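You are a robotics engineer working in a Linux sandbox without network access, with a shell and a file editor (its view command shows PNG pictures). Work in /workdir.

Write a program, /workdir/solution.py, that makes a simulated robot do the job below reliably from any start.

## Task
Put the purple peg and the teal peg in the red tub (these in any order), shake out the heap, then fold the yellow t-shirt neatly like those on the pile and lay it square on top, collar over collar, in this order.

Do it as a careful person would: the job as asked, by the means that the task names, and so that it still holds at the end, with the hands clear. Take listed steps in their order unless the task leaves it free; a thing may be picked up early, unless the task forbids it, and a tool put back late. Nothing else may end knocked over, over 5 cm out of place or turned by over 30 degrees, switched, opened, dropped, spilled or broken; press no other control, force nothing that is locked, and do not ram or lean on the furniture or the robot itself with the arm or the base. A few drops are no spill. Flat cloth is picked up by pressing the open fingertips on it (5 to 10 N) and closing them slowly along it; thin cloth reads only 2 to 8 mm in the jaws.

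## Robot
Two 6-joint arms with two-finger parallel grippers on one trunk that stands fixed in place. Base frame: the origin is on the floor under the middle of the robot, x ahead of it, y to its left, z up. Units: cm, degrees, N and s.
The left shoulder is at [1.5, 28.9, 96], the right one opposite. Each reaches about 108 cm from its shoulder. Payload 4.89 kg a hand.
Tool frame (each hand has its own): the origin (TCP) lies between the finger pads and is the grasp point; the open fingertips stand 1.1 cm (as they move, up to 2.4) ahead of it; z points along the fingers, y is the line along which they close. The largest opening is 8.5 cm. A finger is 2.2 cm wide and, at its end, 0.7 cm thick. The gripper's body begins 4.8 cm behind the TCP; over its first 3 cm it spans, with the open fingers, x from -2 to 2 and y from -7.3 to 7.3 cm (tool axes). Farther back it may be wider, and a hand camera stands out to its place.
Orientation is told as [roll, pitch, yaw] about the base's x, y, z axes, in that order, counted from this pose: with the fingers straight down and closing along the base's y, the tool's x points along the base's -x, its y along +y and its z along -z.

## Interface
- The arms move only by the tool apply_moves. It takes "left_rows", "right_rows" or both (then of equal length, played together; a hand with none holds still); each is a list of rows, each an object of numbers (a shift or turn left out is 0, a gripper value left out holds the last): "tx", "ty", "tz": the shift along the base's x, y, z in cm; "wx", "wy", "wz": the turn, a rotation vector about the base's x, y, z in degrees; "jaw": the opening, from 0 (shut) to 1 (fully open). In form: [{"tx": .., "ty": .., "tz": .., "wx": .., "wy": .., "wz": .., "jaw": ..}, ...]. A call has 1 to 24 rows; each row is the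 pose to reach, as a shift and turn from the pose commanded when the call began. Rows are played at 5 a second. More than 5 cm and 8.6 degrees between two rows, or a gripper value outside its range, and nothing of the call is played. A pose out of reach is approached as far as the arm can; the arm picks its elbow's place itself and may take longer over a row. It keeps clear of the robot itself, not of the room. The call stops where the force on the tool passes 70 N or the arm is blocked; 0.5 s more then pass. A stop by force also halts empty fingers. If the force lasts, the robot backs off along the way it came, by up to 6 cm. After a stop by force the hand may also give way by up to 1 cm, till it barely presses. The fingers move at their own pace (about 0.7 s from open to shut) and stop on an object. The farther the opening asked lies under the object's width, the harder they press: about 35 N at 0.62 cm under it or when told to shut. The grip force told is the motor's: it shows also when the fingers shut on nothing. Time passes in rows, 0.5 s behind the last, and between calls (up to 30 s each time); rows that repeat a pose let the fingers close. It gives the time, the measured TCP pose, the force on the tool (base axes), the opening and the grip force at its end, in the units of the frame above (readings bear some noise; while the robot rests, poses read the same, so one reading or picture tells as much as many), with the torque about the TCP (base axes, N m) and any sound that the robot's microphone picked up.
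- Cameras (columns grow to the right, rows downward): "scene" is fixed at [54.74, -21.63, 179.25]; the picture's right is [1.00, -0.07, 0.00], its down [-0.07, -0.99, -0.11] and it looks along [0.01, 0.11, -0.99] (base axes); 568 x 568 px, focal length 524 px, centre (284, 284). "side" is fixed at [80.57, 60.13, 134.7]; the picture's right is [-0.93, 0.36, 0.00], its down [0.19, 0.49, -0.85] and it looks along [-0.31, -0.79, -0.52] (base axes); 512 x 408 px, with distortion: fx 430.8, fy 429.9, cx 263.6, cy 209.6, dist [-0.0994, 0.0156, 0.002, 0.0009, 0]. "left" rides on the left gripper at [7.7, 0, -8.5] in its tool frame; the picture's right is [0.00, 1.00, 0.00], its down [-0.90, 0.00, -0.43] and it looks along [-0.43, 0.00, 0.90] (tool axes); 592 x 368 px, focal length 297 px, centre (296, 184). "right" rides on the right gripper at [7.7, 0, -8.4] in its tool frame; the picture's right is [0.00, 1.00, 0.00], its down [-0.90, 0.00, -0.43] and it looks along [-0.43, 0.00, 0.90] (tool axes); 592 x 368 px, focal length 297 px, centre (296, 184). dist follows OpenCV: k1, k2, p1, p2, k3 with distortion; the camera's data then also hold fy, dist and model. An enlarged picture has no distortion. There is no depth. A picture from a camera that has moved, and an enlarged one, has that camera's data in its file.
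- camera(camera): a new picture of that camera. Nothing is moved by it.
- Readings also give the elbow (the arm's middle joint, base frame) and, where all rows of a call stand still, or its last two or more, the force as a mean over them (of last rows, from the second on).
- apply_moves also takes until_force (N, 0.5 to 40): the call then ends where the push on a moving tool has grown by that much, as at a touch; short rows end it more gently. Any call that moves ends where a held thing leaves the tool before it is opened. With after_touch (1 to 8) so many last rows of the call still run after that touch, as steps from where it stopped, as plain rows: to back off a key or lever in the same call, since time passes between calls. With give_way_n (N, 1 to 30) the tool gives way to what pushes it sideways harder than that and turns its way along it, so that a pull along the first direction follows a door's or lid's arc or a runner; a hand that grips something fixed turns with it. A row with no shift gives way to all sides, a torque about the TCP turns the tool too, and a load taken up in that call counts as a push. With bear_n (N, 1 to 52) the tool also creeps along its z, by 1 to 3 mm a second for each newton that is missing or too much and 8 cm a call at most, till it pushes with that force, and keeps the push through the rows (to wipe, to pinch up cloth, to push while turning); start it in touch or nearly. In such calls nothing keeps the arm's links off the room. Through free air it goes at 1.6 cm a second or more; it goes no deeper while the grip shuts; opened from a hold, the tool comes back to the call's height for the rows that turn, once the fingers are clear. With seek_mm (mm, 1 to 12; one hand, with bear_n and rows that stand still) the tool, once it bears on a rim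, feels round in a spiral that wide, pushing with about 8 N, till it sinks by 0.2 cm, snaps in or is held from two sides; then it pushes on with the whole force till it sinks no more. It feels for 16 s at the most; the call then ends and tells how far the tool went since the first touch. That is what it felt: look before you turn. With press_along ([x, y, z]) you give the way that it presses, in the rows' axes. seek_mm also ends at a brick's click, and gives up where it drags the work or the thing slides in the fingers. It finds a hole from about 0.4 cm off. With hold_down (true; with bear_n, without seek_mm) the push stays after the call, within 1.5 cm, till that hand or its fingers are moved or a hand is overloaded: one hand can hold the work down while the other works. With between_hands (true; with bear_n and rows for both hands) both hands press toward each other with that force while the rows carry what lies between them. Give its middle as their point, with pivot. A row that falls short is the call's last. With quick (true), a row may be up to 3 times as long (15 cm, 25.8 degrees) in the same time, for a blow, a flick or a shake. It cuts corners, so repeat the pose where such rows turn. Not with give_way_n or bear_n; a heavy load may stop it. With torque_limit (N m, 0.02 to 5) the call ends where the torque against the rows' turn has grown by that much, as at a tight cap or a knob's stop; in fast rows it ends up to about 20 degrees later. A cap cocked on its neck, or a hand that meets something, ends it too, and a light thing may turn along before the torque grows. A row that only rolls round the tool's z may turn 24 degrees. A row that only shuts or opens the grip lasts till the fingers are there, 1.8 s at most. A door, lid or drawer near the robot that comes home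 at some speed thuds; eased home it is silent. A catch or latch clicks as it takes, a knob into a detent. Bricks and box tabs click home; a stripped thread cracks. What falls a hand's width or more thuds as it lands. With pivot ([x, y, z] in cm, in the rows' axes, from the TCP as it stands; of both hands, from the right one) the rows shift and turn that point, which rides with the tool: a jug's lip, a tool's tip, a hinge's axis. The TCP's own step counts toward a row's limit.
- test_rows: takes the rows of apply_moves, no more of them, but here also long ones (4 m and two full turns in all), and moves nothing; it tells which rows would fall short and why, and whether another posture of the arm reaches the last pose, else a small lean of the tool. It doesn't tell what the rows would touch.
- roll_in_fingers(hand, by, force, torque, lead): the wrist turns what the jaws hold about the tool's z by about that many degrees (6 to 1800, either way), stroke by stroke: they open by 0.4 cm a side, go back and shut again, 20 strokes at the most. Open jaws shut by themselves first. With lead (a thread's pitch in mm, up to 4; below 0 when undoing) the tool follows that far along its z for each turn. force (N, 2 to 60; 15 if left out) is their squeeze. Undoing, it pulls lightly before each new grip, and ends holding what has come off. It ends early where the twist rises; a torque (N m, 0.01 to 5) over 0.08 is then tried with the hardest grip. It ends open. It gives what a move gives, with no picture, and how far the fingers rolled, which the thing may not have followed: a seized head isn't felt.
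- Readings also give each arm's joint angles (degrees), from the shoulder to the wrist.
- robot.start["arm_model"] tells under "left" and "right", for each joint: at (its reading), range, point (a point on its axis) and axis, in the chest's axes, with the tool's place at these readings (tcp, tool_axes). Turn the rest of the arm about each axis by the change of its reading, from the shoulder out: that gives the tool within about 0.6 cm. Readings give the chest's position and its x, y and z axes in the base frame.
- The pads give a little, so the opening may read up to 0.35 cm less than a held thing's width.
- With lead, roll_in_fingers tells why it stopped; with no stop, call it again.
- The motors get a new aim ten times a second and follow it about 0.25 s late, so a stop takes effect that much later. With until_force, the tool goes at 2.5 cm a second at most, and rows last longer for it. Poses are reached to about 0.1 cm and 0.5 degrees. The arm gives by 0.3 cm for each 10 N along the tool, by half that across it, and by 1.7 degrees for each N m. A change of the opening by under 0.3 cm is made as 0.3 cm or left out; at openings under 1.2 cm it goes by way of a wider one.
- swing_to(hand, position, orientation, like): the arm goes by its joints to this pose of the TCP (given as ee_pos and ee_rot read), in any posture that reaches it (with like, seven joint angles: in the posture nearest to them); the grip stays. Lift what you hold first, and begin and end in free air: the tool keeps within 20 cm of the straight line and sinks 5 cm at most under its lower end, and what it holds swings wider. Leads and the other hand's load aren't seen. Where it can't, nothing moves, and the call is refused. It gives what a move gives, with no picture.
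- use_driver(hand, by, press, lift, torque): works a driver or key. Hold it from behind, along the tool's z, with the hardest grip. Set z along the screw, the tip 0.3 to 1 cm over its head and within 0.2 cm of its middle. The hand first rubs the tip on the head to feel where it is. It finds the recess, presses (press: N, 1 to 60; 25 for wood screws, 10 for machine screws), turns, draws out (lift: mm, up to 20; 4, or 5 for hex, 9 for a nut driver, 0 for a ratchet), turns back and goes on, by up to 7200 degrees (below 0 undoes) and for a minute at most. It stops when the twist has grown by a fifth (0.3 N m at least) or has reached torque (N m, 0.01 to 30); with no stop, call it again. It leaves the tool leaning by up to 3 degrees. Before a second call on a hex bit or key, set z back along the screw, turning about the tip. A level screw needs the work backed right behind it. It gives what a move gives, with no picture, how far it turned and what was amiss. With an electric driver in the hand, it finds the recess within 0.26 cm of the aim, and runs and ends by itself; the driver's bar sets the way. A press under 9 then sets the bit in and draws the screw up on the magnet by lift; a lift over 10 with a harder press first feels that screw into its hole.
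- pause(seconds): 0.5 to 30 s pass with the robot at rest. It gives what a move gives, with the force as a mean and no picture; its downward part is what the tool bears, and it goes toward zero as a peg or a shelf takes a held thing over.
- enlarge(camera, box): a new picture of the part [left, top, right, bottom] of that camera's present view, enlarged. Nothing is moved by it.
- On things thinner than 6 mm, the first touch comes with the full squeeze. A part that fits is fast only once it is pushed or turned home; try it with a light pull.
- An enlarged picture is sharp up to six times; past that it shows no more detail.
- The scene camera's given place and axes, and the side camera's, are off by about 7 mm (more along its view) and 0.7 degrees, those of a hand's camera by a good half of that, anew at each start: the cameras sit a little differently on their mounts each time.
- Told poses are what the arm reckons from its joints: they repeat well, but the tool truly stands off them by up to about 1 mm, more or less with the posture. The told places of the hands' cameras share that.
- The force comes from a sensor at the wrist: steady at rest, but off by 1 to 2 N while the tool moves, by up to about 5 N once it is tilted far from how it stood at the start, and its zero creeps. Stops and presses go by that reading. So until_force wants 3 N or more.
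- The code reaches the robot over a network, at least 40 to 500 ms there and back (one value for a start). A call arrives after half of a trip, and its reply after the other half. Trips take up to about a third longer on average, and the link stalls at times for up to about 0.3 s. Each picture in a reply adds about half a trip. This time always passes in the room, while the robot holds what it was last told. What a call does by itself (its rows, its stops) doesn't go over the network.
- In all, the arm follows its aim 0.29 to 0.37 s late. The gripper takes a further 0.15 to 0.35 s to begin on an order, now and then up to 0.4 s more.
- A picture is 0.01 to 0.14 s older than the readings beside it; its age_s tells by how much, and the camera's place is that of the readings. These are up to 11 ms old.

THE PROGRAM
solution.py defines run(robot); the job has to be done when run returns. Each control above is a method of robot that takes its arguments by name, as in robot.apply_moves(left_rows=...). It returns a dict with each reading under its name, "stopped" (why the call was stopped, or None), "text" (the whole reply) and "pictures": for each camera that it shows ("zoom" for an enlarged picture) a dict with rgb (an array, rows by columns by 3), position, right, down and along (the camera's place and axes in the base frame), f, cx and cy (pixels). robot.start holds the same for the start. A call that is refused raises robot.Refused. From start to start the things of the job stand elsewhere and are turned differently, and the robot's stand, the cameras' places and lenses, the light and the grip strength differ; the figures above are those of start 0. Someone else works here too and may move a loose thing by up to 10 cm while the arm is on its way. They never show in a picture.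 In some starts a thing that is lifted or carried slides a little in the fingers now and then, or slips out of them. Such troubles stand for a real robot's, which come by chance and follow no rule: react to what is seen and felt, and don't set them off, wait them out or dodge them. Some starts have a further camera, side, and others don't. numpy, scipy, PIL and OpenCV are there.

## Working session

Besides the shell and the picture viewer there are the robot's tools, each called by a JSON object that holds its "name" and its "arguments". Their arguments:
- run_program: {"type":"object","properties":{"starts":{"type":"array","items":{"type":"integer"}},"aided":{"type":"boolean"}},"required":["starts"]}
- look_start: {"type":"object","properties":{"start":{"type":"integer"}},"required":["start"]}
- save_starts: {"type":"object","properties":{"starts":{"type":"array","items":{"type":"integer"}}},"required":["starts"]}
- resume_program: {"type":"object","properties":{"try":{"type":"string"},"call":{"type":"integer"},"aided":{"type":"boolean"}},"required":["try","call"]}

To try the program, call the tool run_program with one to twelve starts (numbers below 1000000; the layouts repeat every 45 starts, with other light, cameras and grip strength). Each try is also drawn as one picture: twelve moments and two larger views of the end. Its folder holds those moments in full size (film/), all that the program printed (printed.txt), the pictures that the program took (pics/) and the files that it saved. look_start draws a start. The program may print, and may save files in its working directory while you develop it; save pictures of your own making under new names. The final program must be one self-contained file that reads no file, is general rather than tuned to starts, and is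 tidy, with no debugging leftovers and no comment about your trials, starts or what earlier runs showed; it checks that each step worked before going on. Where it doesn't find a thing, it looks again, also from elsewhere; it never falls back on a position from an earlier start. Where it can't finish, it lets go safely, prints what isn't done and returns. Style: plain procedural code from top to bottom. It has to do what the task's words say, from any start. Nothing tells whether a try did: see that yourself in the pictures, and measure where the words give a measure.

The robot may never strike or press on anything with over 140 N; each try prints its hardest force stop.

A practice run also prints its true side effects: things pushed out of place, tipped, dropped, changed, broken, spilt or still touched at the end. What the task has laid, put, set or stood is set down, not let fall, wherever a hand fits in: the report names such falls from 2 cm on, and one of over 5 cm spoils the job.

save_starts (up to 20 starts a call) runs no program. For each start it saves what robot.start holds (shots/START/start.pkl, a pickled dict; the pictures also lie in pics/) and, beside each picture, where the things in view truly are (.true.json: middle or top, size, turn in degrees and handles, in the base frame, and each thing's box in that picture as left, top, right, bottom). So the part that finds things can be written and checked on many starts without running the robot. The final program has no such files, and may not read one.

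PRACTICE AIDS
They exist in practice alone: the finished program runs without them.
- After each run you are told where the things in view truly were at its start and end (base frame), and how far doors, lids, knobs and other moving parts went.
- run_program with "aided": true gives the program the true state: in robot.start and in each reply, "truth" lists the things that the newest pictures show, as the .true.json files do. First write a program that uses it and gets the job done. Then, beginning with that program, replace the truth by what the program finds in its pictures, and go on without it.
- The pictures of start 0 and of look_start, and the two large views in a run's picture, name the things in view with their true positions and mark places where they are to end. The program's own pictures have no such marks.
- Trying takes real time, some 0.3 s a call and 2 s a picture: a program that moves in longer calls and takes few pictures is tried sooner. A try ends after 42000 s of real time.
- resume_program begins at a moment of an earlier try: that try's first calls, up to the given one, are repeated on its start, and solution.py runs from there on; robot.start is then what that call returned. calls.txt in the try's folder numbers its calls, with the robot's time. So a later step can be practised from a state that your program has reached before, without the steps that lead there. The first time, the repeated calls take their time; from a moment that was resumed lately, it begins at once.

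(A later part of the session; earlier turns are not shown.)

```bash
cd /workdir && cat src/p/5_cloth.py | tail -n +271; cat src/dev.py; cat src/v13.py; cat build.sh
```

```text
            note("MISSED", missed)  #dev
            let_go()
        shirt = see_shirt(0.7)[0]
        snap("side", shirt)  #dev


def fold_sides(axis):
    """Folds both sides in, to the width of the pile."""
    shirt, frame = see_spread_shirt(axis)
    width = state["pile"]["width"] + WIDTH_MARGIN
    axis, left = frame["axis"], left_of(frame["axis"])
    shirt = fold_side(shirt, frame, "left", frame["origin"] + width / 2 * left, left, 1)
    edge, left = edge_line(cells(shirt), left, frame["origin"] + 3 * axis, frame["origin"] + (frame["length"] - 5) * axis)
    note("first edge", (edge - frame["origin"]) @ left_of(axis), angle_of(left), width)  #dev
    return fold_side(shirt, frame, "right", edge - width * left, -left, 2)


def end_grip(shirt, frame, side, end=-1):
    """The point of a folded shirt's lower (-1) or upper (1) edge just inside its left (1) or right (-1) corner."""
    aside = side * (frame["width"] / 2 - 2.3)
    reach = outline(cells(shirt) - frame["origin"], end * frame["axis"], [end * aside])[0]
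    return frame["origin"] + np.array([end * reach, aside]) @ axes_of(frame["axis"])


def fold_hem_up(shirt, axis):
    """Folds the hem up toward the collar, to the length of the pile. If the collar lies too far off, the
    shirt is first drawn nearer."""
    for _ in range(3):
        strip = measure_shirt(shirt, axis)
        note("strip", strip)  #dev
        axis = strip["axis"]
        grips = {hand: end_grip(shirt, strip, SIDE[hand]) for hand in HANDS}
        half = strip["length"] - state["pile"]["length"] - LENGTH_MARGIN
        if FLIP == "C":
            state["shirt"] = strip["middle"]
            fold_over({hand: end_grip(shirt, strip, SIDE[hand], 1) for hand in HANDS}, strip["origin"] + half * axis, axis,
                      dict.fromkeys(HANDS, 2.4))
            state["shirt"] = strip["origin"] + 10 * axis
            return -axis
        try:
            pinch_edge(grips, axis)
        except Missed as missed:
            note("MISSED", missed)  #dev
            let_go()
            shirt = see_shirt(0.7)[0]
            continue
        nearer = max(np.linalg.norm(grips[hand] + (2 * half - EDGE_BITE) * axis - ARM_FOOT[hand][:2])
                     for hand in HANDS) - (92 if FLIP == "H" else 99)
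        note("nearer", nearer)  #dev
        if nearer > 2.5:
            move(*with_leans([{hand: shifted(state[hand], -back * axis, 6) for hand in HANDS} for back in (0, nearer - 2.2)]),
                 pace=2.5)
            grips = {hand: grips[hand] - nearer * axis for hand in HANDS}
        line = (grips["left"] + grips["right"]) / 2 + half * axis
        carry_over(grips, line, -axis, dict.fromkeys(HANDS, 2.8))
        state["shirt"] = line + 11 * axis
        return axis
    raise Mishap("the hem would not fold up")


# ---------------------------------------------------------------- stacking

def see_folded(axis):
    """The cells and the frame of the folded shirt on the table."""
    shirt = with_print(*find_shirt(look(state["shirt"], 50), 1.2))
    folded = measure_shirt(shirt, axis)
    note("bundle", folded); snap("bundle", shirt)  #dev
    return shirt, folded


def turn_over(axis):
    """Lifts the folded shirt by the corners of its last fold and lays it down front up, turned so that one
    of these corners points toward the pile. Returns the new direction of the collar."""
    shirt, folded = see_folded(axis)
    axis, length = folded["axis"], folded["length"]
    edge, facing = find_site(covering([(-2, 10), (length + FLIP_DRAG, 10)]),
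                             [("left", (3, -6.5), 91), ("right", (3, 6.5), 88), ("right", (length - 4, 6.5), 88)],
                             [125, 130, 135, 140, 145], state["pile"]["middle"] + [-18, 34])
    turn = wrap(angle_of(-facing) - angle_of(axis))
    pinch_edge({hand: end_grip(shirt, folded, SIDE[hand]) for hand in HANDS}, axis, turn, FOLD_OPENING, 0.15)
    start, span = (state["left"][:2] + state["right"][:2]) / 2, hand_span() + 0.3
    yaws = {hand: state[hand][3] for hand in HANDS}
    wishes = [pair(start + ahead * axis, axis, span, height, yaws) for ahead, height in ((1, 7), (4, 17), (4, length + 4))]
    yaws = {hand: yaws[hand] + turn for hand in HANDS}
    wishes += [pair(edge + ahead * facing, -facing, span, height, yaws, -FLIP_LEAN)
               for ahead, height in ((length + FLIP_DRAG + 1, length + 4), (length / 2 + FLIP_DRAG + 1, length / 2 + 2.5),
                                     (FLIP_DRAG + 4, 4), (3, 1.6))]
    goals = with_leans(wishes)
    note("flip", turn, goals[3], goals[-1])  #dev
    move(*goals[:4], pace=3.0)
    check_grip(HANDS)
    fixed_shots("flip")  #dev
    move(*goals[4:], pace=2.2)
    check_grip(HANDS)
    release(dict.fromkeys(HANDS, -2.5 * facing), 3.5)
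    state["shirt"] = edge + length / 2 * facing
    return facing


def turn_by_collar(axis):
    """Lifts the folded shirt by its shoulders and the hem that lies on them, and lays it down front up.
    Returns the new direction of the collar."""
    shirt, folded = see_folded(axis)
    axis, length = folded["axis"], folded["length"]
    edge, facing = find_site(covering([(-2, 10), (length + 3, 10)]),
                             [("left", (length, -7), 88), ("right", (length, 7), 88), ("right", (2, -7), 90)],
                             FACINGS, state["pile"]["middle"] + [-16, 32])
    turn = wrap(angle_of(-facing) - angle_of(axis))
    pinch_edge({hand: end_grip(shirt, folded, SIDE[hand], 1) for hand in HANDS}, axis, turn, SHOULDER_OPENING, 0.15)
    start, span = (state["left"][:2] + state["right"][:2]) / 2, hand_span()
    yaws = {hand: state[hand][3] for hand in HANDS}
    wishes = [pair(start - back * axis, axis, span, height, yaws) for back, height in ((0.5, 6), (4, 13), (10, length))]
    yaws = {hand: yaws[hand] + turn for hand in HANDS}
    wishes += [pair(edge + ahead * facing, -facing, span, height, yaws, lean)
               for ahead, height, lean in ((-1, length, 0), (8, 15, 8), (length - 6, 8, 15), (length - 3, 2.4, 20))]
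    goals = with_leans(wishes)
    note("flip", turn, goals[3], goals[-1])  #dev
    move(*goals[:4], pace=3.0)
    check_grip(HANDS)
    fixed_shots("flip")  #dev
    move(*goals[4:], pace=2.5)
    check_grip(HANDS)
    release(dict.fromkeys(HANDS, 3.0 * facing), 3.5)
    state["shirt"] = edge + length / 2 * facing
    return facing


def drag_path(start, first, goal, last, trail):
    """A way for a pinched corner from start to goal along which the cloth, trailing behind it by a length,
    swings from the first heading to the last. Returns its places and the cloth's heading at each."""
    ends = start - trail * first, goal - trail * last
    pulls = np.linalg.norm(goal - start) * np.linspace(0.1, 0.8, 12)
    share = np.linspace(0, 1, 49)[:, None]
    paths = []
    for out in pulls:
        for into in pulls:
            second, third = ends[0] + out * first, ends[1] - into * last
            near = (1 - share) ** 2 * ends[0] + 2 * share * (1 - share) * second + share ** 2 * third
            far = (1 - share) ** 2 * second + 2 * share * (1 - share) * third + share ** 2 * ends[1]
            paths.append(within_reach("right", near + share * (far - near) + trail * unit(far - near)))
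    paths = np.array(paths)
    headings = np.tile(first, paths.shape[:2] + (1,))
    for step in range(1, len(share)):
        headings[:, step] = unit(paths[:, step] - paths[:, step - 1] + trail * headings[:, step - 1])
    slant = np.degrees(np.arccos(np.clip((unit(np.diff(paths, axis=1)) * headings[:, 1:]).sum(-1), -1, 1)))
    miss = np.degrees(np.linalg.norm(headings[:, -1] - last, axis=1))
    reach = np.linalg.norm(paths - ARM_FOOT["right"][:2], axis=-1).max(1)
    best = (miss ** 2 / 4 + (slant.max(1) / 15) ** 2 + slant[:, -8:].mean(1) / 10 + np.maximum(reach - 100, 0) / 5).argmin()
    note("path miss", miss[best], "slant", slant[best].max(), slant[best, -1], "reach", reach[best])  #dev
    return paths[best, 2::2], np.degrees(np.unwrap(np.arctan2(headings[best, :, 1], headings[best, :, 0])))[2::2]


def draw_onto_pile(axis):
    """Pinches the right corner of the last fold and draws the shirt by it, flat, up onto the pile."""
    shirt, folded = see_folded(axis)
    axis, pile = folded["axis"], state["pile"]
    across = heading(angle_of(axis) + CORNER_TWIST)
    grip = farthest(cells(shirt), -across) if CORNER_TWIST else end_grip(shirt, folded, -1)
    if CORNER_TWIST > 60:
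        grip = farthest(cells(shirt)[abs((cells(shirt) - folded["origin"]) @ axis - SIDE_STATION) < 0.6], -left_of(axis))
    pinch_edge({"right": grip}, across, wrap(angle_of(pile["axis"]) - angle_of(axis)), FOLD_OPENING, 0.15)
    held = state["right"]
    corner = axes_of(axis) @ (held[:2] + 0.5 * across - folded["middle"])
    goal = pile["middle"] + (corner - [0.6, 0]) @ axes_of(pile["axis"])
    first, last = [unit(corner) @ axes_of(each) for each in (axis, pile["axis"])]
    trail = (corner @ corner + DRAG_SPREAD ** 2) / np.linalg.norm(corner)
    note("drag", corner, goal, trail)  #dev
    wishes = [{"right": shifted(held, up=1.5)}]
    for place, angle in zip(*drag_path(held[:2], first, goal, last, trail)):
        outside = (abs(axes_of(pile["axis"]) @ (place - pile["middle"])) - [pile["length"] / 2, pile["width"] / 2]).max()
        height = min(np.interp(outside, (6, 9 + DRAG_LIFT), (pile["height"] + DRAG_LIFT, 5)),
                     pile["height"] + 1.2 + 1.6 * np.linalg.norm(goal - place))
        wishes.append({"right": pose(place, height, held[3] + wrap(angle - angle_of(first)), -15 * heading(angle))})
    goals = with_leans(wishes)
    note("goals", goals[12], goals[18], goals[-1])  #dev
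    cuts = [int(np.argmax([np.linalg.norm(each["right"][:2] - goal) < far for each in goals])) for far in (24, 10)]
    for part in (goals[:cuts[0]], goals[cuts[0]:cuts[1]], goals[cuts[1]:]):
        move(*part, pace=3.0)
        check_grip(["right"])
        travel({"left": np.array([66, 12, 120, -50, 22, -25, 8.5])})  #dev
        hand_shots("drag", ["left"])  #dev
    release({"right": 2.0 * last}, 4.0)


def see_stacked():
    pile = state["pile"]
    shirt = with_print(*find_shirt(pile_pictures(), pile["height"] + 1.2))
    laid = measure_shirt(shirt, pile["axis"])
    note("laid", laid, "off", axes_of(pile["axis"]) @ (laid["middle"] - pile["middle"])); snap("laid", shirt)  #dev
    return laid


def stack_shirt(axis):
    if FLIP != "C":
        axis = persist(turn_over if FLIP == "F" else turn_by_collar, axis)
    locate_pile()
    persist(draw_onto_pile, axis)
    laid = see_stacked()
    pat_test(laid)  #dev


def run(robot):
    state.clear()
    state.update(robot=robot, reply=robot.start, obstacles=[])
    variant()  #dev
    state.update({hand: measured_pose(hand, 0) for hand in HANDS})
    left_to_do = ["put the pegs in the tub", "shake out the heap", "fold the t-shirt", "lay it on the pile"]
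    try:
        pictures = survey()
        snap("survey")  #dev
        put_pegs_in_tub(pictures)
        left_to_do.pop(0)
        study_pile(pictures)
        find_shirt(pictures, 2.0)
        map_table(pictures + look(state["shirt"] - [8, 0]))
        outward = persist(shake_by_ends)
        axis = persist(shake_by_hem, outward)
        left_to_do.pop(0)
        axis = fold_hem_up(fold_sides(axis), axis)
        left_to_do.pop(0)
        stack_shirt(axis)
        left_to_do.pop(0)
    except (Mishap, GiveUp, robot.Refused) as trouble:
        note("TROUBLE", trouble); fixed_shots("trouble")  #dev
        let_go()
        print("Not done: %s (%s)." % (", ".join(left_to_do), trouble))


# ---- development hooks
import os, time, pickle, sys
_LOG = open('log.txt', 'a'); _D = {'pics': [], 'n': 0, 't0': time.time(), 'truth': None}
np.set_printoptions(precision=1, suppress=True, linewidth=250)
def _fmt(x):
    if isinstance(x, dict): return '{' + ' '.join('%s:%s' % (k, _fmt(v)) for k, v in x.items() if k != 'cells') + '}'
    if isinstance(x, (list, tuple)): return '[' + ' '.join(_fmt(v) for v in x) + ']'
    if isinstance(x, (float, np.floating)): return '%.4g' % x
    if isinstance(x, np.ndarray) and x.shape == (2,) and abs(np.linalg.norm(x) - 1) < 1e-3: return '<%.1f>' % angle_of(x)
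    return str(x)
def note(*a): _LOG.write(' '.join(_fmt(x) for x in a) + '\n'); _LOG.flush()
def _caller():
    f = sys._getframe(2); names = []
    while f and len(names) < 2:
        if f.f_code.co_name not in ('play', 'move', 'choose', 'with_leans', '<listcomp>', '<dictcomp>'): names.append(f.f_code.co_name)
        f = f.f_back
    return '<'.join(names)
def brief(r, n, options):
    extra = [l for l in r['text'].split('\n') if l and not l.startswith(('clock', 'left_', 'right_', 'chest')) and 'joints allow' not in l]
    note('  .', _caller(), 'n%d' % n, options or '', 'clk', r['clock'], 'real %.0f' % (time.time() - _D['t0']),
         *['| %s F%s w%.2f' % (measured_pose(h, state[h][3])[:6], np.array(r[h + '_contact_force']), r[h + '_width']) for h in HANDS], r['stopped'] or '', extra or '')
def tight(options, balls, strains, best):
    o = overlap(*[balls[h][best[h]][None] for h in HANDS])[0]; s = [strains[h][best[h]] for h in HANDS]
    if o > 0.3 or max(s) > 0.3: note('  TIGHT', _caller(), 'overlap', o, 'strain', s, *[options[h][0][best[h]] for h in HANDS])
class _Spy:
    def __init__(s, robot): s.r = robot; s.Refused = robot.Refused
    def __getattr__(s, k): return getattr(s.r, k)
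    def camera(s, camera):
        r = s.r.camera(camera=camera)
        if r.get('truth'): _D['truth'] = {**(_D['truth'] or {}), **{t['name']: t for t in r['truth']}}
        return r
def keep(cam, picture): _D['pics'] = _D['pics'][-3:] + [(cam, dict(picture), state['reply'].get(cam + '_width'))]
def snap(tag, mask=None, n=2):
    _D['n'] += 1; t = (_D['truth'] or {}).get('yellow t-shirt')
    if t and tag not in ('peg', 'tub', 'pegs', 'pile'): note('TRUTH', tag, {k: v for k, v in t.items() if k not in ('name', 'box', 'corners')})
    pickle.dump({'pics': _D['pics'][-n:], 'truth': _D['truth'], 'mask': None if mask is None else np.packbits(mask), 'table': state['table'],
                 'hands': {h: state[h] for h in HANDS}, 'pile': {k: v for k, v in state.get('pile', {}).items() if k != 'cells'}}, open('%02d_%s.pkl' % (_D['n'], tag), 'wb'))
def _shots(tag, cams):
    _D['truth'] = {k: v for k, v in (_D['truth'] or {}).items() if k != 'yellow t-shirt'}
    for c in cams: keep(c, state['robot'].camera(camera=c)['pictures'][c])
    snap(tag, n=len(cams))
def hand_shots(tag, hands):
    if tag in SHOTS: _shots(tag + 'H', list(hands))
def fixed_shots(tag):
    if tag in SHOTS: _shots(tag + 'F', [c for c in ('side', 'scene') if c in state['robot'].start['pictures']][:2])
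SHOTS = ('flip', 'drag', 'trouble')
PAT = False
def pat_test(laid):
    if not PAT: return
    top = state['pile']['height']; goals = []
    for a, b in ((2, 6.5), (2, 0), (2, -6.5), (9, 0)):
        place = within_reach('right', laid['origin'] + np.array([a, b]) @ axes_of(laid['axis']), 101)
        goals += [{'right': pose(place, top + h, angle_of(laid['axis']), opening=2.0)} for h in (6.5, 0.6, 6.5)]
    goals = with_leans(goals); travel(goals[0]); play(rows_through(goals[1:], 2.0)); see_stacked()
def start_number(): return int(os.getcwd().split('start')[-1].split('_')[0])
def variant():
    state['robot'] = _Spy(state['robot'])
    v = VARIANTS.get(start_number(), {}); globals().update(v); note('variant', v)
_find_site = find_site
def find_site(footprint, reached, angles, wish):
    o, a = _find_site(footprint, reached, angles, wish); _D['n'] += 1
    im = np.dstack([np.clip(state['room'] * 20 + 128, 0, 255).astype('u1')] * 3); im[state['room'] < 0, 2] = 0
    for h, d in state["obstacles"][-1:]: im[abs(d) < 0.3] = (255, 0, 255)
    for p in o + np.array(footprint) @ np.array([a, left_of(a)]): cv2.circle(im, tuple(int(v) for v in ((p - MAP_CORNER) / CELL)[::-1]), 2, (0, 0, 255), -1)
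    cv2.imwrite('%02d_site.png' % _D['n'], np.rot90(im)); return o, a
VARIANTS = {n: dict(FLIP=f, DRAG_LIFT=l, CORNER_TWIST=t, LENGTH_MARGIN=1.2 if f != 'H' else 0.5) for n, f, l, t in [
    (139, 'C', 10., 0.), (152, 'C', 14., 90.), (149, 'C', 6., 40.), (135, 'H', 6., 90.), (136, 'H', 10., 40.), (138, 'H', 14., 90.),
    (142, 'H', 20., 40.), (145, 'H', 10., 0.), (146, 'H', 10., 90.), (137, 'F', 14., 40.), (144, 'F', 6., 0.), (141, 'F', 14., 0.)]}
VARIANTS[138]['SIDE_STATION'] = 5.5; VARIANTS[146]['SIDE_STATION'] = 6.5
#!/bin/bash
# build.sh dev [variants.py] | final
cd /workdir
if [ "$1" = final ]; then cat src/p/*.py | grep -v '#dev$' > solution.py
else (cat src/p/*.py src/dev.py; if [ -n "$2" ]; then cat "$2"; else echo 'VARIANTS = {}'; fi) > solution.py; fi
python3 -c "import ast;ast.parse(open('/workdir/solution.py').read())"; wc -l solution.py
```

```bash
cd /workdir && S=139,152,149,135,136,138,142,145,146,137,144,141; python3 view.py 6 6 22 bundle 013 $S; cp pics/m.png pics/b13.png; python3 view.py 4 9 20 laid 013 $S 0; cp pics/m.png pics/l13.png; for n in ${S//,/ }; do echo "== $n"; grep -E "^(variant|pile felt|frame|first edge|strip|nearer|bundle|drag|path|laid|MISS|TROUBLE|MISHAP)" runs/013_start$n/log.txt | cut -c1-220; done
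```

```text
== 139
variant {FLIP:C DRAG_LIFT:10 CORNER_TWIST:0 LENGTH_MARGIN:1.2}
pile felt {origin:[ 89.8 -61.9] axis:<33.5> width:17.3 length:20.84 middle:[ 98.5 -56.1] sides:[8.807 8.821] area:353.4 height:3.998}
frame {origin:[ 55.5 -14.2] axis:<-1.2> width:30.33 length:42.43 middle:[ 76.7 -14.7] sides:[22.92 20.89] area:1355}
first edge 8.772 89.51 17.5
strip {origin:[ 54.  -14.7] axis:<-0.8> width:17.88 length:43.75 middle:[ 75.8 -15. ] sides:[9.369 9.804] area:788.8}
bundle {origin:[ 75.2 -14.6] axis:<178.0> width:19.71 length:21.31 middle:[ 64.5 -14.2] sides:[10.54 10.21] area:396.5}
drag [-5.2 -7.6] [ 97.9 -65.6] 16.15
path miss 1.081 slant 42.75 11.25 reach 95.06
laid {origin:[ 93.3 -60.1] axis:<44.1> width:20.2 length:18.25 middle:[ 99.8 -53.8] sides:[10.34 10.15] area:353.4} off [2.3 1.3]
== 152
variant {FLIP:C DRAG_LIFT:14 CORNER_TWIST:90 LENGTH_MARGIN:1.2}
pile felt {origin:[ 91.5 -55. ] axis:<57.4> width:17.7 length:21.36 middle:[ 97.2 -46. ] sides:[9.134 9.017] area:368.6 height:4.14}
frame {origin:[52. -4.] axis:<-3.6> width:31.07 length:41.61 middle:[72.7 -5.3] sides:[24.35 22.72] area:1400}
first edge 9.07 87.14 17.9
strip {origin:[51.6 -4.2] axis:<-2.3> width:18.02 length:41.35 middle:[72.2 -5.1] sides:[9.252 9.339] area:747.4}
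bundle {origin:[69.3 -4.9] axis:<178.8> width:19.27 length:22.27 middle:[58.1 -4.7] sides:[10.14 9.861] area:417}
drag [-7.7 -6.5] [ 98.2 -56.5] 16.41
path miss 0.9753 slant 37.36 10.16 reach 93.35
laid {origin:[ 92.1 -53.7] axis:<54.4> width:20.02 length:22.81 middle:[ 98.8 -44.5] sides:[10.81 10.18] area:404.4} off [ 2.1 -0.4]
== 149
variant {FLIP:C DRAG_LIFT:6 CORNER_TWIST:40 LENGTH_MARGIN:1.2}
pile felt {origin:[ 93.1 -48.9] axis:<23.9> width:17.08 length:20.96 middle:[102.7 -44.7] sides:[8.889 8.781] area:351.1 height:3.964}
frame {origin:[57.9 -6.5] axis:<-0.6> width:31.55 length:42.11 middle:[79.  -6.7] sides:[20.82 22.46] area:1410}
first edge 8.49 88.76 17.28
strip {origin:[57.2 -6.4] axis:<-1.2> width:17.1 length:42.57 middle:[78.5 -6.8] sides:[8.798 9.114] area:739.5}
TROUBLE the fingers caught no cloth
== 135
variant {FLIP:H DRAG_LIFT:6 CORNER_TWIST:90 LENGTH_MARGIN:0.5}
pile felt {origin:[ 94.6 -52.9] axis:<53.7> width:17.21 length:20.88 middle:[100.8 -44.5] sides:[8.788 8.766] area:350.1 height:3.778}
frame {origin:[ 60.1 -10.8] axis:<1.6> width:31.59 length:40.36 middle:[ 80.3 -10.3] sides:[18.24 19.29] area:1305}
first edge 7.232 89.98 17.41
strip {origin:[ 58.3 -12.7] axis:<1.7> width:18.14 length:41.65 middle:[ 79.2 -12. ] sides:[9.291 9.275] area:745.9}
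nearer 8.831
bundle {origin:[ 70.6 -12. ] axis:<1.3> width:18.28 length:21.85 middle:[ 81.5 -11.7] sides:[9.526 9.321] area:395.8}
bundle {origin:[ 79.7 -12.1] axis:<148.0> width:19.14 length:17.99 middle:[72.1 -7.3] sides:[9.84 10.46] area:317.9}
drag [-5.5 -6.2] [102.1 -53.1] 16.01
path miss 0.812 slant 36.24 11.66 reach 96.77
laid {origin:[ 95.6 -51.2] axis:<51.5> width:20.65 length:19.32 middle:[101.6 -43.7] sides:[10.55 11.28] area:379.1} off [ 1.1 -0.1]
== 136
variant {FLIP:H DRAG_LIFT:10 CORNER_TWIST:40 LENGTH_MARGIN:0.5}
pile felt {origin:[ 92.2 -52.4] axis:<45.2> width:16.94 length:20.35 middle:[ 99.3 -45.2] sides:[8.642 8.682] area:341 height:4.008}
frame {origin:[58.9 -5.1] axis:<-1.7> width:30.09 length:42.68 middle:[80.2 -5.8] sides:[22.88 21.88] area:1358}
first edge 7.836 89.66 17.14
strip {origin:[58.7 -7. ] axis:<0.0> width:17.5 length:42.25 middle:[79.9 -7. ] sides:[9.207 8.799] area:739}
nearer 9.9
bundle {origin:[71.6 -6.7] axis:<-1.3> width:18.49 length:20.75 middle:[82.  -6.9] sides:[9.505 9.413] area:380.2}
bundle {origin:[ 79.2 -10.3] axis:<150.3> width:19.68 length:20.28 middle:[70.4 -5.3] sides:[9.994 9.945] area:377.9}
drag [-7.2 -7. ] [ 98.8 -55.6] 16.42
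path miss 0.9899 slant 32.82 16.8 reach 97.44
laid {origin:[ 92.9 -50.2] axis:<46.4> width:20.49 length:19.43 middle:[ 99.6 -43.2] sides:[10.63 10.68] area:377.3} off [1.6 1.2]
== 138
variant {FLIP:H DRAG_LIFT:14 CORNER_TWIST:90 LENGTH_MARGIN:0.5 SIDE_STATION:5.5}
pile felt {origin:[ 99.5 -56.3] axis:<36.6> width:17.54 length:21.64 middle:[108.2 -49.8] sides:[9.076 8.946] area:369.9 height:3.945}
frame {origin:[ 63.7 -12.2] axis:<2.3> width:32 length:42.07 middle:[ 84.8 -11.3] sides:[18.52 20.82] area:1388}
first edge 8.84 90.19 17.74
strip {origin:[ 62.8 -12. ] axis:<2.5> width:17.59 length:42.71 middle:[ 84.2 -11.1] sides:[9.013 9.285] area:739.9}
nearer 13.39
bundle {origin:[ 71.8 -11.5] axis:<0.7> width:17.79 length:21.64 middle:[ 82.6 -11.4] sides:[9.067 9.017] area:380.6}
bundle {origin:[ 86.8 -16. ] axis:<151.0> width:17.97 length:20.54 middle:[ 77.8 -11. ] sides:[9.17 9.168] area:351.5}
drag [-4.9 -5.8] [107.4 -57.7] 16.03
path miss 1.826 slant 35.45 33.96 reach 105.5
laid {origin:[105.6 -59.3] axis:<51.8> width:12.31 length:25.18 middle:[113.4 -49.4] sides:[7.839 6.848] area:279} off [ 4.3 -2.7]
== 142
variant {FLIP:H DRAG_LIFT:20 CORNER_TWIST:40 LENGTH_MARGIN:0.5}
pile felt {origin:[ 87.8 -49.6] axis:<45.2> width:16.96 length:20.69 middle:[ 95.1 -42.2] sides:[8.728 8.6] area:344.4 height:3.78}
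frame {origin:[56.  -9.7] axis:<0.9> width:31.76 length:41.17 middle:[76.6 -9.4] sides:[19.53 20.53] area:1357}
first edge 7.347 90.34 17.16
strip {origin:[ 54.7 -11.1] axis:<2.2> width:16.81 length:41.89 middle:[ 75.6 -10.2] sides:[8.638 8.732] area:699.5}
nearer 6.306
bundle {origin:[ 69.6 -10.5] axis:<1.0> width:16.68 length:21.78 middle:[ 80.4 -10.3] sides:[8.494 8.578] area:363.9}
bundle {origin:[75.1 -7.3] axis:<149.1> width:17.37 length:17.16 middle:[67.8 -2.9] sides:[8.907 9.104] area:271.4}
drag [-5.4 -5.9] [ 95.1 -50.6] 16
path miss 0.951 slant 33.93 16.11 reach 92.93
laid {origin:[ 89.6 -46.1] axis:<51.7> width:24.06 length:18.01 middle:[ 95.2 -39.1] sides:[13.2 13.17] area:369.6} off [2.3 2.2]
== 145
variant {FLIP:H DRAG_LIFT:10 CORNER_TWIST:0 LENGTH_MARGIN:0.5}
MISHAP the peg is not in the fingers
MISHAP stopped in row 8 (right hand): the held thing left the tool; the commanded pose is now the measured one
pile felt {origin:[104.1 -40.4] axis:<57.7> width:17.37 length:20.58 middle:[109.6 -31.7] sides:[8.879 8.822] area:348.6 height:4.011}
frame {origin:[67.3 -2. ] axis:<-1.0> width:27.65 length:41.08 middle:[87.8 -2.4] sides:[24.56 15.82] area:1216}
first edge 7.873 90.08 17.57
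strip {origin:[67.  -4.4] axis:<-4.0> width:21.38 length:40.23 middle:[87.  -5.8] sides:[12.45 11.42] area:825.9}
nearer 11.71
bundle {origin:[76.  -5.7] axis:<-1.5> width:21.72 length:22.14 middle:[87.1 -6. ] sides:[11.86 12.28] area:457.8}
bundle {origin:[81.1 -7.8] axis:<146.6> width:22.6 length:15.49 middle:[74.6 -3.6] sides:[13.76 11.91] area:365.4}
drag [-4.5 -9. ] [115.  -41.1] 16.42
path miss 4.415 slant 53.46 24.97 reach 105.5
laid {origin:[103.9 -38.8] axis:<66.3> width:24.52 length:19.19 middle:[107.8 -30.1] sides:[12.85 12.89] area:384.4} off [0.2 3.1]
== 146
variant {FLIP:H DRAG_LIFT:10 CORNER_TWIST:90 LENGTH_MARGIN:0.5 SIDE_STATION:6.5}
pile felt {origin:[100.9 -38.3] axis:<36.3> width:16.94 length:20.53 middle:[109.2 -32.3] sides:[8.688 8.616] area:340.2 height:3.979}
frame {origin:[61.8  0.8] axis:<-0.4> width:30.51 length:43.17 middle:[83.4  0.7] sides:[19.19 20.58] area:1322}
first edge 8.194 90.31 17.14
strip {origin:[61.7 -0.3] axis:<1.5> width:17.42 length:42.74 middle:[83.1  0.2] sides:[8.938 9.1] area:732.6}
nearer 10.82
bundle {origin:[74.3  0.2] axis:<0.7> width:17.88 length:20.69 middle:[84.6  0.4] sides:[9.238 9.519] area:365.2}
bundle {origin:[84.  -4.6] axis:<152.9> width:18.49 length:22.56 middle:[73.9  0.5] sides:[9.376 10.45] area:393.4}
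drag [-4.8 -7. ] [109.1 -41.1] 16.03
path miss 5.068 slant 48.51 46.93 reach 105.5
laid {origin:[102.2 -37.4] axis:<36.5> width:21.01 length:19.78 middle:[110.2 -31.5] sides:[11.05 10.97] area:375.2} off [1.2 0.1]
== 137
variant {FLIP:F DRAG_LIFT:14 CORNER_TWIST:40 LENGTH_MARGIN:1.2}
pile felt {origin:[100.6 -50.2] axis:<57.4> width:17.25 length:20.9 middle:[106.2 -41.4] sides:[8.921 8.755] area:352.3 height:4.011}
frame {origin:[61.5 -2.3] axis:<-2.8> width:30.81 length:42.59 middle:[82.8 -3.4] sides:[23.76 19.41] area:1362}
first edge 8.678 87.3 17.45
strip {origin:[61.4 -2.2] axis:<-3.5> width:16.89 length:42.69 middle:[82.7 -3.5] sides:[9.144 9.254] area:732.2}
nearer 3.209
bundle {origin:[79.8 -2.8] axis:<-5.9> width:18.11 length:22.34 middle:[90.9 -4. ] sides:[9.415 9.349] area:397.8}
bundle {origin:[ 83.2 -11.3] axis:<125.4> width:19.04 length:24.31 middle:[76.2 -1.4] sides:[9.731 9.88] area:449.2}
drag [-8.5 -6.7] [106.9 -52.7] 16.74
path miss 0.6248 slant 26.27 14.56 reach 103.3
laid {origin:[101.8 -50.2] axis:<59.3> width:18.44 length:22.06 middle:[107.5 -40.8] sides:[9.59 9.448] area:299.4} off [ 1.2 -0.7]
== 144
variant {FLIP:F DRAG_LIFT:6 CORNER_TWIST:0 LENGTH_MARGIN:1.2}
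pile felt {origin:[ 90.7 -49.3] axis:<38.7> width:17.36 length:20.81 middle:[ 98.8 -42.8] sides:[8.869 8.856] area:353.7 height:4.01}
frame {origin:[ 58.5 -11.5] axis:<0.2> width:29.42 length:41.27 middle:[ 79.1 -11.4] sides:[22.35 19.4] area:1273}
first edge 9.087 91.58 17.56
strip {origin:[ 58.2 -11.4] axis:<0.1> width:17.57 length:41.25 middle:[ 78.9 -11.4] sides:[9.671 9.324] area:732.7}
nearer 0.9722
bundle {origin:[ 78.2 -11.7] axis:<0.6> width:18.98 length:20.73 middle:[ 88.6 -11.6] sides:[9.908 9.683] area:380.8}
bundle {origin:[82.1 -8.3] axis:<133.0> width:20.93 length:20.96 middle:[74.9 -0.6] sides:[11.34 11.37] area:411.6}
drag [-10.   -8.2] [ 95.7 -56. ] 17.91
path miss 0.9692 slant 30.96 29.49 reach 99.54
laid {origin:[ 89.1 -49.7] axis:<47.2> width:22.12 length:21.8 middle:[ 96.5 -41.7] sides:[11.99 12.33] area:445.6} off [-1.1  2.4]
== 141
variant {FLIP:F DRAG_LIFT:14 CORNER_TWIST:0 LENGTH_MARGIN:1.2}
pile felt {origin:[ 94. -51.] axis:<44.9> width:17.34 length:21.2 middle:[101.5 -43.5] sides:[8.865 8.829] area:361.3 height:3.734}
frame {origin:[63.7 -5.2] axis:<-0.0> width:31.56 length:41.5 middle:[84.5 -5.2] sides:[20.97 20.03] area:1356}
first edge 7.657 89.27 17.54
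strip {origin:[62.6 -5.9] axis:<-0.6> width:17.1 length:41.98 middle:[83.5 -6.2] sides:[8.824 8.7] area:714.3}
nearer 2.799
bundle {origin:[80.8 -6.3] axis:<0.6> width:17.35 length:21.69 middle:[91.6 -6.2] sides:[8.82 8.94] area:374.5}
bundle {origin:[ 82.7 -10.9] axis:<122.1> width:18.29 length:24.08 middle:[76.3 -0.7] sides:[10.58 9.483] area:418.4}
drag [-7.4 -6.8] [100.7 -54. ] 16.43
path miss 0.68 slant 27.99 14.6 reach 99.93
laid {origin:[ 96.3 -51.6] axis:<59.1> width:18.58 length:22.13 middle:[101.9 -42.1] sides:[10.51 10.75] area:372.1} off [1.2 0.7]
```

View /workdir/pics/b13.png

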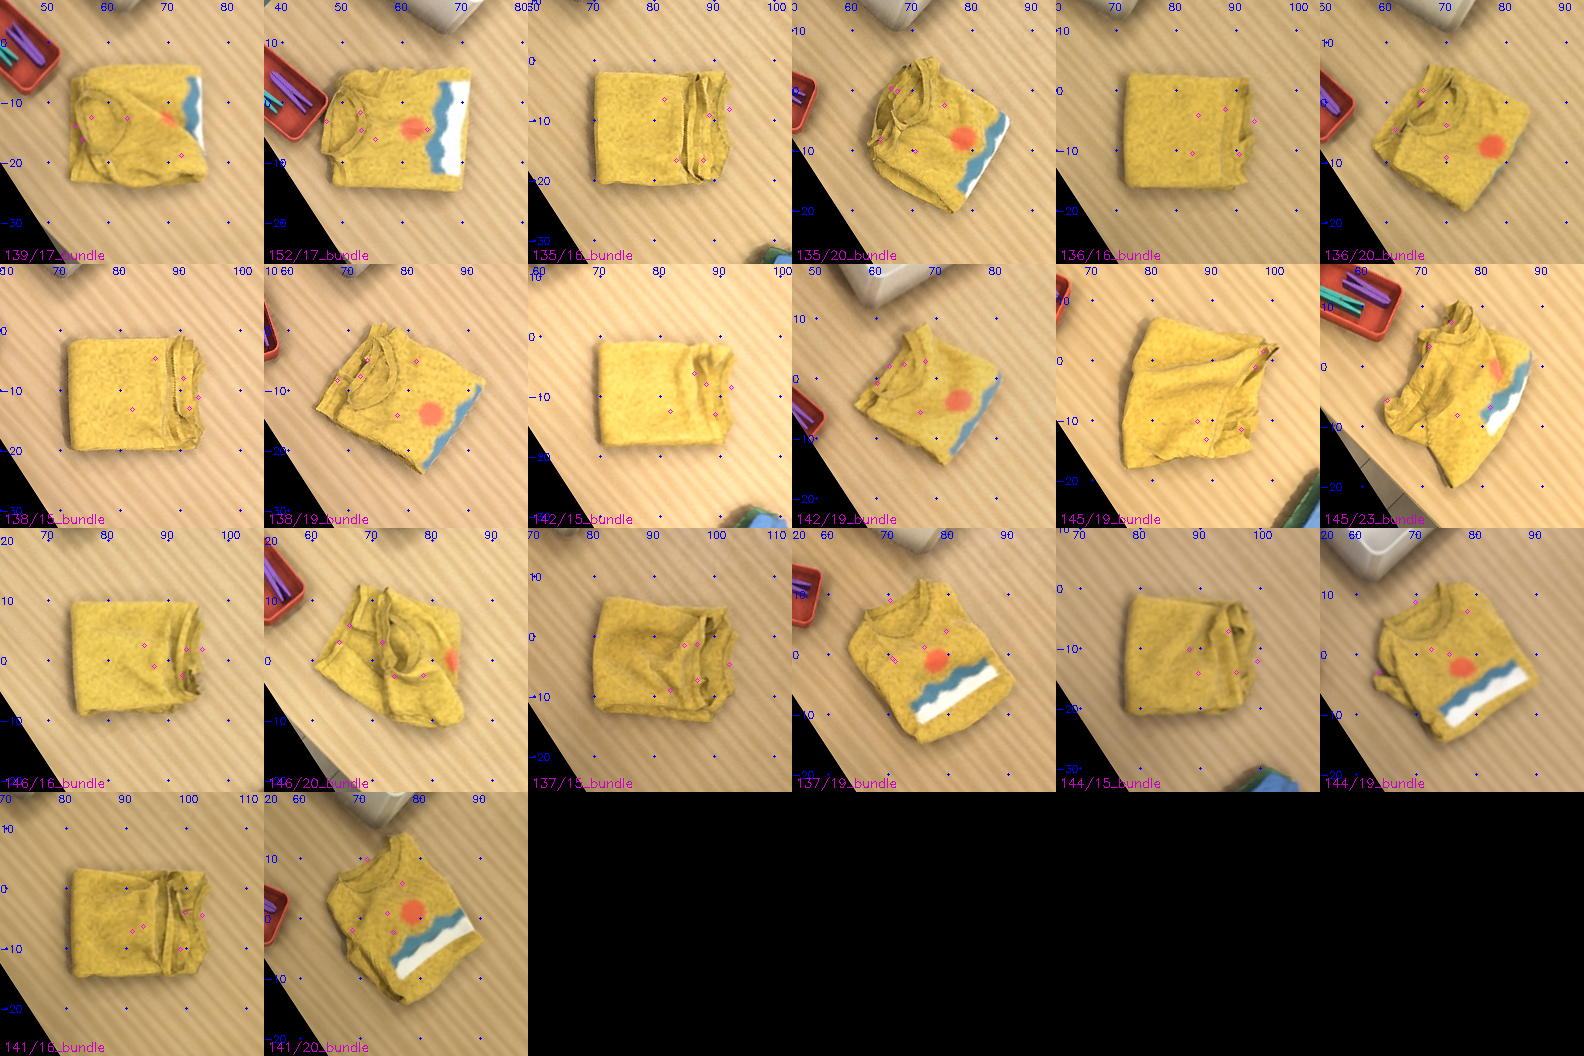

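View /workdir/pics/l13.png

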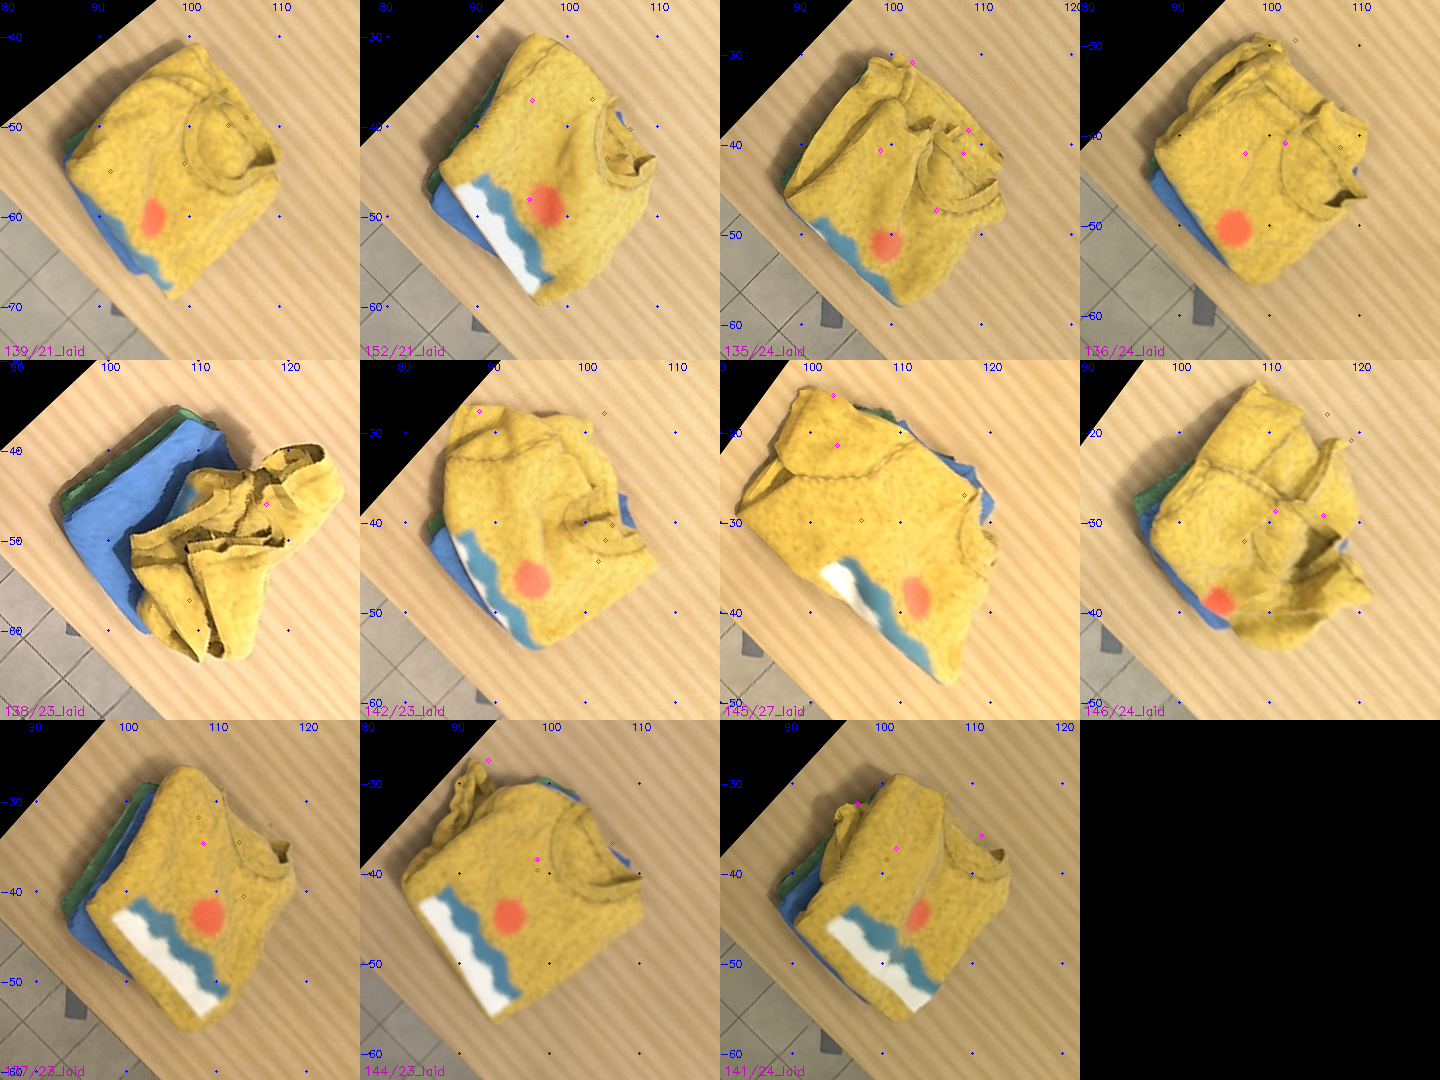

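```bash
cd /workdir && ls src runs | tr '\n' ' '; echo; for n in 137 152 139; do grep "TRUTH" runs/013_start$n/log.txt | tail -1 | cut -c1-900; done; tail -25 runs/013_start137/printed.txt | cut -c1-600; cat /tmp/dv.py
```

```text
runs: 002_start0 003_start0 004_start0 004_start14 004_start17 004_start4 004_start7 004_start9 005_start0 005_start10 005_start14 005_start17 005_start3 005_start4 005_start7 005_start9 006_start0 006_start1 007_start0 007_start1 008_start0 008_start1 008_start10 008_start14 008_start16 008_start17 008_start19 008_start3 008_start4 008_start7 008_start8 008_start9 009_start0 010_start1 011_start45 011_start46 011_start48 011_start49 011_start51 011_start52 011_start54 011_start55 011_start56 011_start59 011_start61 011_start62 012_start100 012_start101 012_start104 012_start107 012_start90 012_start91 012_start92 012_start93 012_start94 012_start96 012_start97 012_start99 013_start135 013_start136 013_start137 013_start138 013_start139 013_start141 013_start142 013_start144 013_start145 013_start146 013_start149 013_start152  src: dev.py e1.py e2.py e3.py e4.py p v11.py v12.py v13.py v8.py xlib.py 
TRUTH laid {centre:[106.9 -40.7 79.5] top_z:82.3 own_corners:[[108.1 -31.8 78.4] [113.1 -40.6 78.3] [108.6 -34.7 79.8] [112.6 -34.6 79.1]] lies_open:0.31 neck:[116.1 -32.7 75.4]}
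TRUTH laid {centre:[97.8 -45.6 79.9] top_z:83.3 own_corners:[[102.8 -37 79.2] [104.5 -43.6 79] [95.8 -48.2 79.4] [96.2 -37.2 79.4]] lies_open:0.28 neck:[107.1 -40.4 78.3]}
TRUTH laid {centre:[97.7 -55.4 79.7] top_z:83.4 own_corners:[[104 -46 78.7] [104.4 -49.9 79.2] [99.5 -54.2 79.5] [91.3 -55.1 79]] lies_open:0.29 neck:[106.4 -49 79.6]}
import sys; sys.path.insert(0,'/workdir')
from view import *
run=sys.argv[1]; ims=[]
for n in sys.argv[2].split(','):
    fs=files('bundle',run,n)[-1:]+files('dragH',run,n)+files('laid',run,n)[:1]
    for f in fs:
        tag=f.split('_')[-1][:-4]
        ims.append(top(f,8,19,0 if tag!='bundle' else -1,z=77.5 if tag=='dragH' else 76))
sheet(ims,5)
```

```bash
cd /workdir && for f in src/*.py; do echo "== $f $(wc -l <$f): $(grep -E '^def ' $f | sed 's/def //; s/(.*//' | tr '\n' ' ' | cut -c1-400)"; done
```

```text
== src/dev.py 67: _fmt note _caller brief tight keep snap _shots hand_shots fixed_shots pat_test start_number variant find_site 
== src/e1.py 15: run 
== src/e2.py 17: run 
== src/e3.py 60: run 
== src/e4.py 30: run 
== src/v11.py 4: 
== src/v12.py 3: 
== src/v13.py 4: 
== src/v8.py 6: 
== src/xlib.py 143: print rot rv unit ori frame meas init sync brief play line route go shot shirt ptruth jaw radial startno pinch tilted stretch lean ext tcp_for qpinch look lookpose wrap thing pegs_aided 
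```

```bash
cd /workdir && cat src/v8.py src/v11.py src/v12.py; python3 /tmp/dv.py 013 137,141,152,139,144,138; ls runs/013_start137; cat runs/013_start137/*.txt | tail -3 | cut -c1-300
```

```text
_S = [dict(SCOOP_LEAN=10., SCOOP_PUSH=-1., SCOOP_OPENING=6., SCOOP_DRIFT=.3, HALF_SHIFT=1.5), dict(SCOOP_LEAN=30., SCOOP_PUSH=1.5, SCOOP_OPENING=6., SCOOP_DRIFT=.15),
      dict(SCOOP_LEAN=45., SCOOP_PUSH=2.5, SCOOP_OPENING=5.5, SCOOP_DRIFT=0.), dict(SCOOP_LEAN=60., SCOOP_PUSH=3., SCOOP_OPENING=5., SCOOP_DRIFT=0.)]
VARIANTS = {}
for _i, _n in enumerate([7, 14, 0, 16, 9, 4, 17, 19, 10, 3, 1, 8]):
    VARIANTS[_n] = dict(_S[_i % 4], FOLD_FOLLOW=(0., .5, 1.)[_i % 3], HEM_FOLLOW=(0., .6)[_i // 2 % 2], SLEEVE_GRIP=(25., 60.)[_i // 3 % 2],
                        FOLD_LEAN=(20., 5.)[_i // 6], STACK_LEAN=(45., 60., 60.)[_i % 3])
VARIANTS = {}
for _i, _n in enumerate([52, 54, 59, 49, 45, 62, 61, 46, 48, 55, 51, 56]):
    VARIANTS[_n] = dict(SLEEVE_SLANT=(-.15, .3)[_i // 2 % 2], SLEEVE_LIFT=(2.5, 2.5, 5.)[_i // 2 % 3], STACK_BEND=(45., 35., 55.)[_i % 3],
                        BUNDLE_PITCH=0. if _n in (52, 62) else 15. if _n in (54, 59) else 30.)
VARIANTS = {}
for _i, _n in enumerate([90, 91, 92, 93, 94, 96, 97, 99, 100, 101, 104, 107]):
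    VARIANTS[_n] = dict(CORNER_TWIST=(0., 40.)[_i % 2], DRAG_LIFT=(2.5, 4.5)[_i // 2 % 2], PAT=True, FLIP_DRAG=(3., 3., 6.)[_i % 3])
01_survey.pkl
02_peg.pkl
03_tub.pkl
04_peg.pkl
05_tub.pkl
06_pegs.pkl
07_pile.pkl
08_heap.pkl
09_site.png
10_lay1.pkl
11_site.png
12_lay2.pkl
13_side.pkl
14_side.pkl
15_bundle.pkl
16_site.png
17_flipF.pkl
18_pile.pkl
19_bundle.pkl
20_dragH.pkl
21_dragH.pkl
22_dragH.pkl
23_laid.pkl
calls.txt
film
film.png
log.txt
pics
printed.txt
solution.py
  . travel<pile_pictures n11  clk 278.4 real 8723 | [ 52.1  36.1 112.   -0.3  -0.3   0.1] F[ 0.  -0.1 -0.5] w8.48 | [ 94.1 -52.3 106.   42.1  13.5  11.9] F[ 1.2 -0.7  0. ] w8.53  
laid {origin:[101.8 -50.2] axis:<59.3> width:18.44 length:22.06 middle:[107.5 -40.8] sides:[9.59 9.448] area:299.4} off [ 1.2 -0.7]
TRUTH laid {centre:[106.9 -40.7 79.5] top_z:82.3 own_corners:[[108.1 -31.8 78.4] [113.1 -40.6 78.3] [108.6 -34.7 79.8] [112.6 -34.6 79.1]] lies_open:0.31 neck:[116.1 -32.7 75.4]}
```

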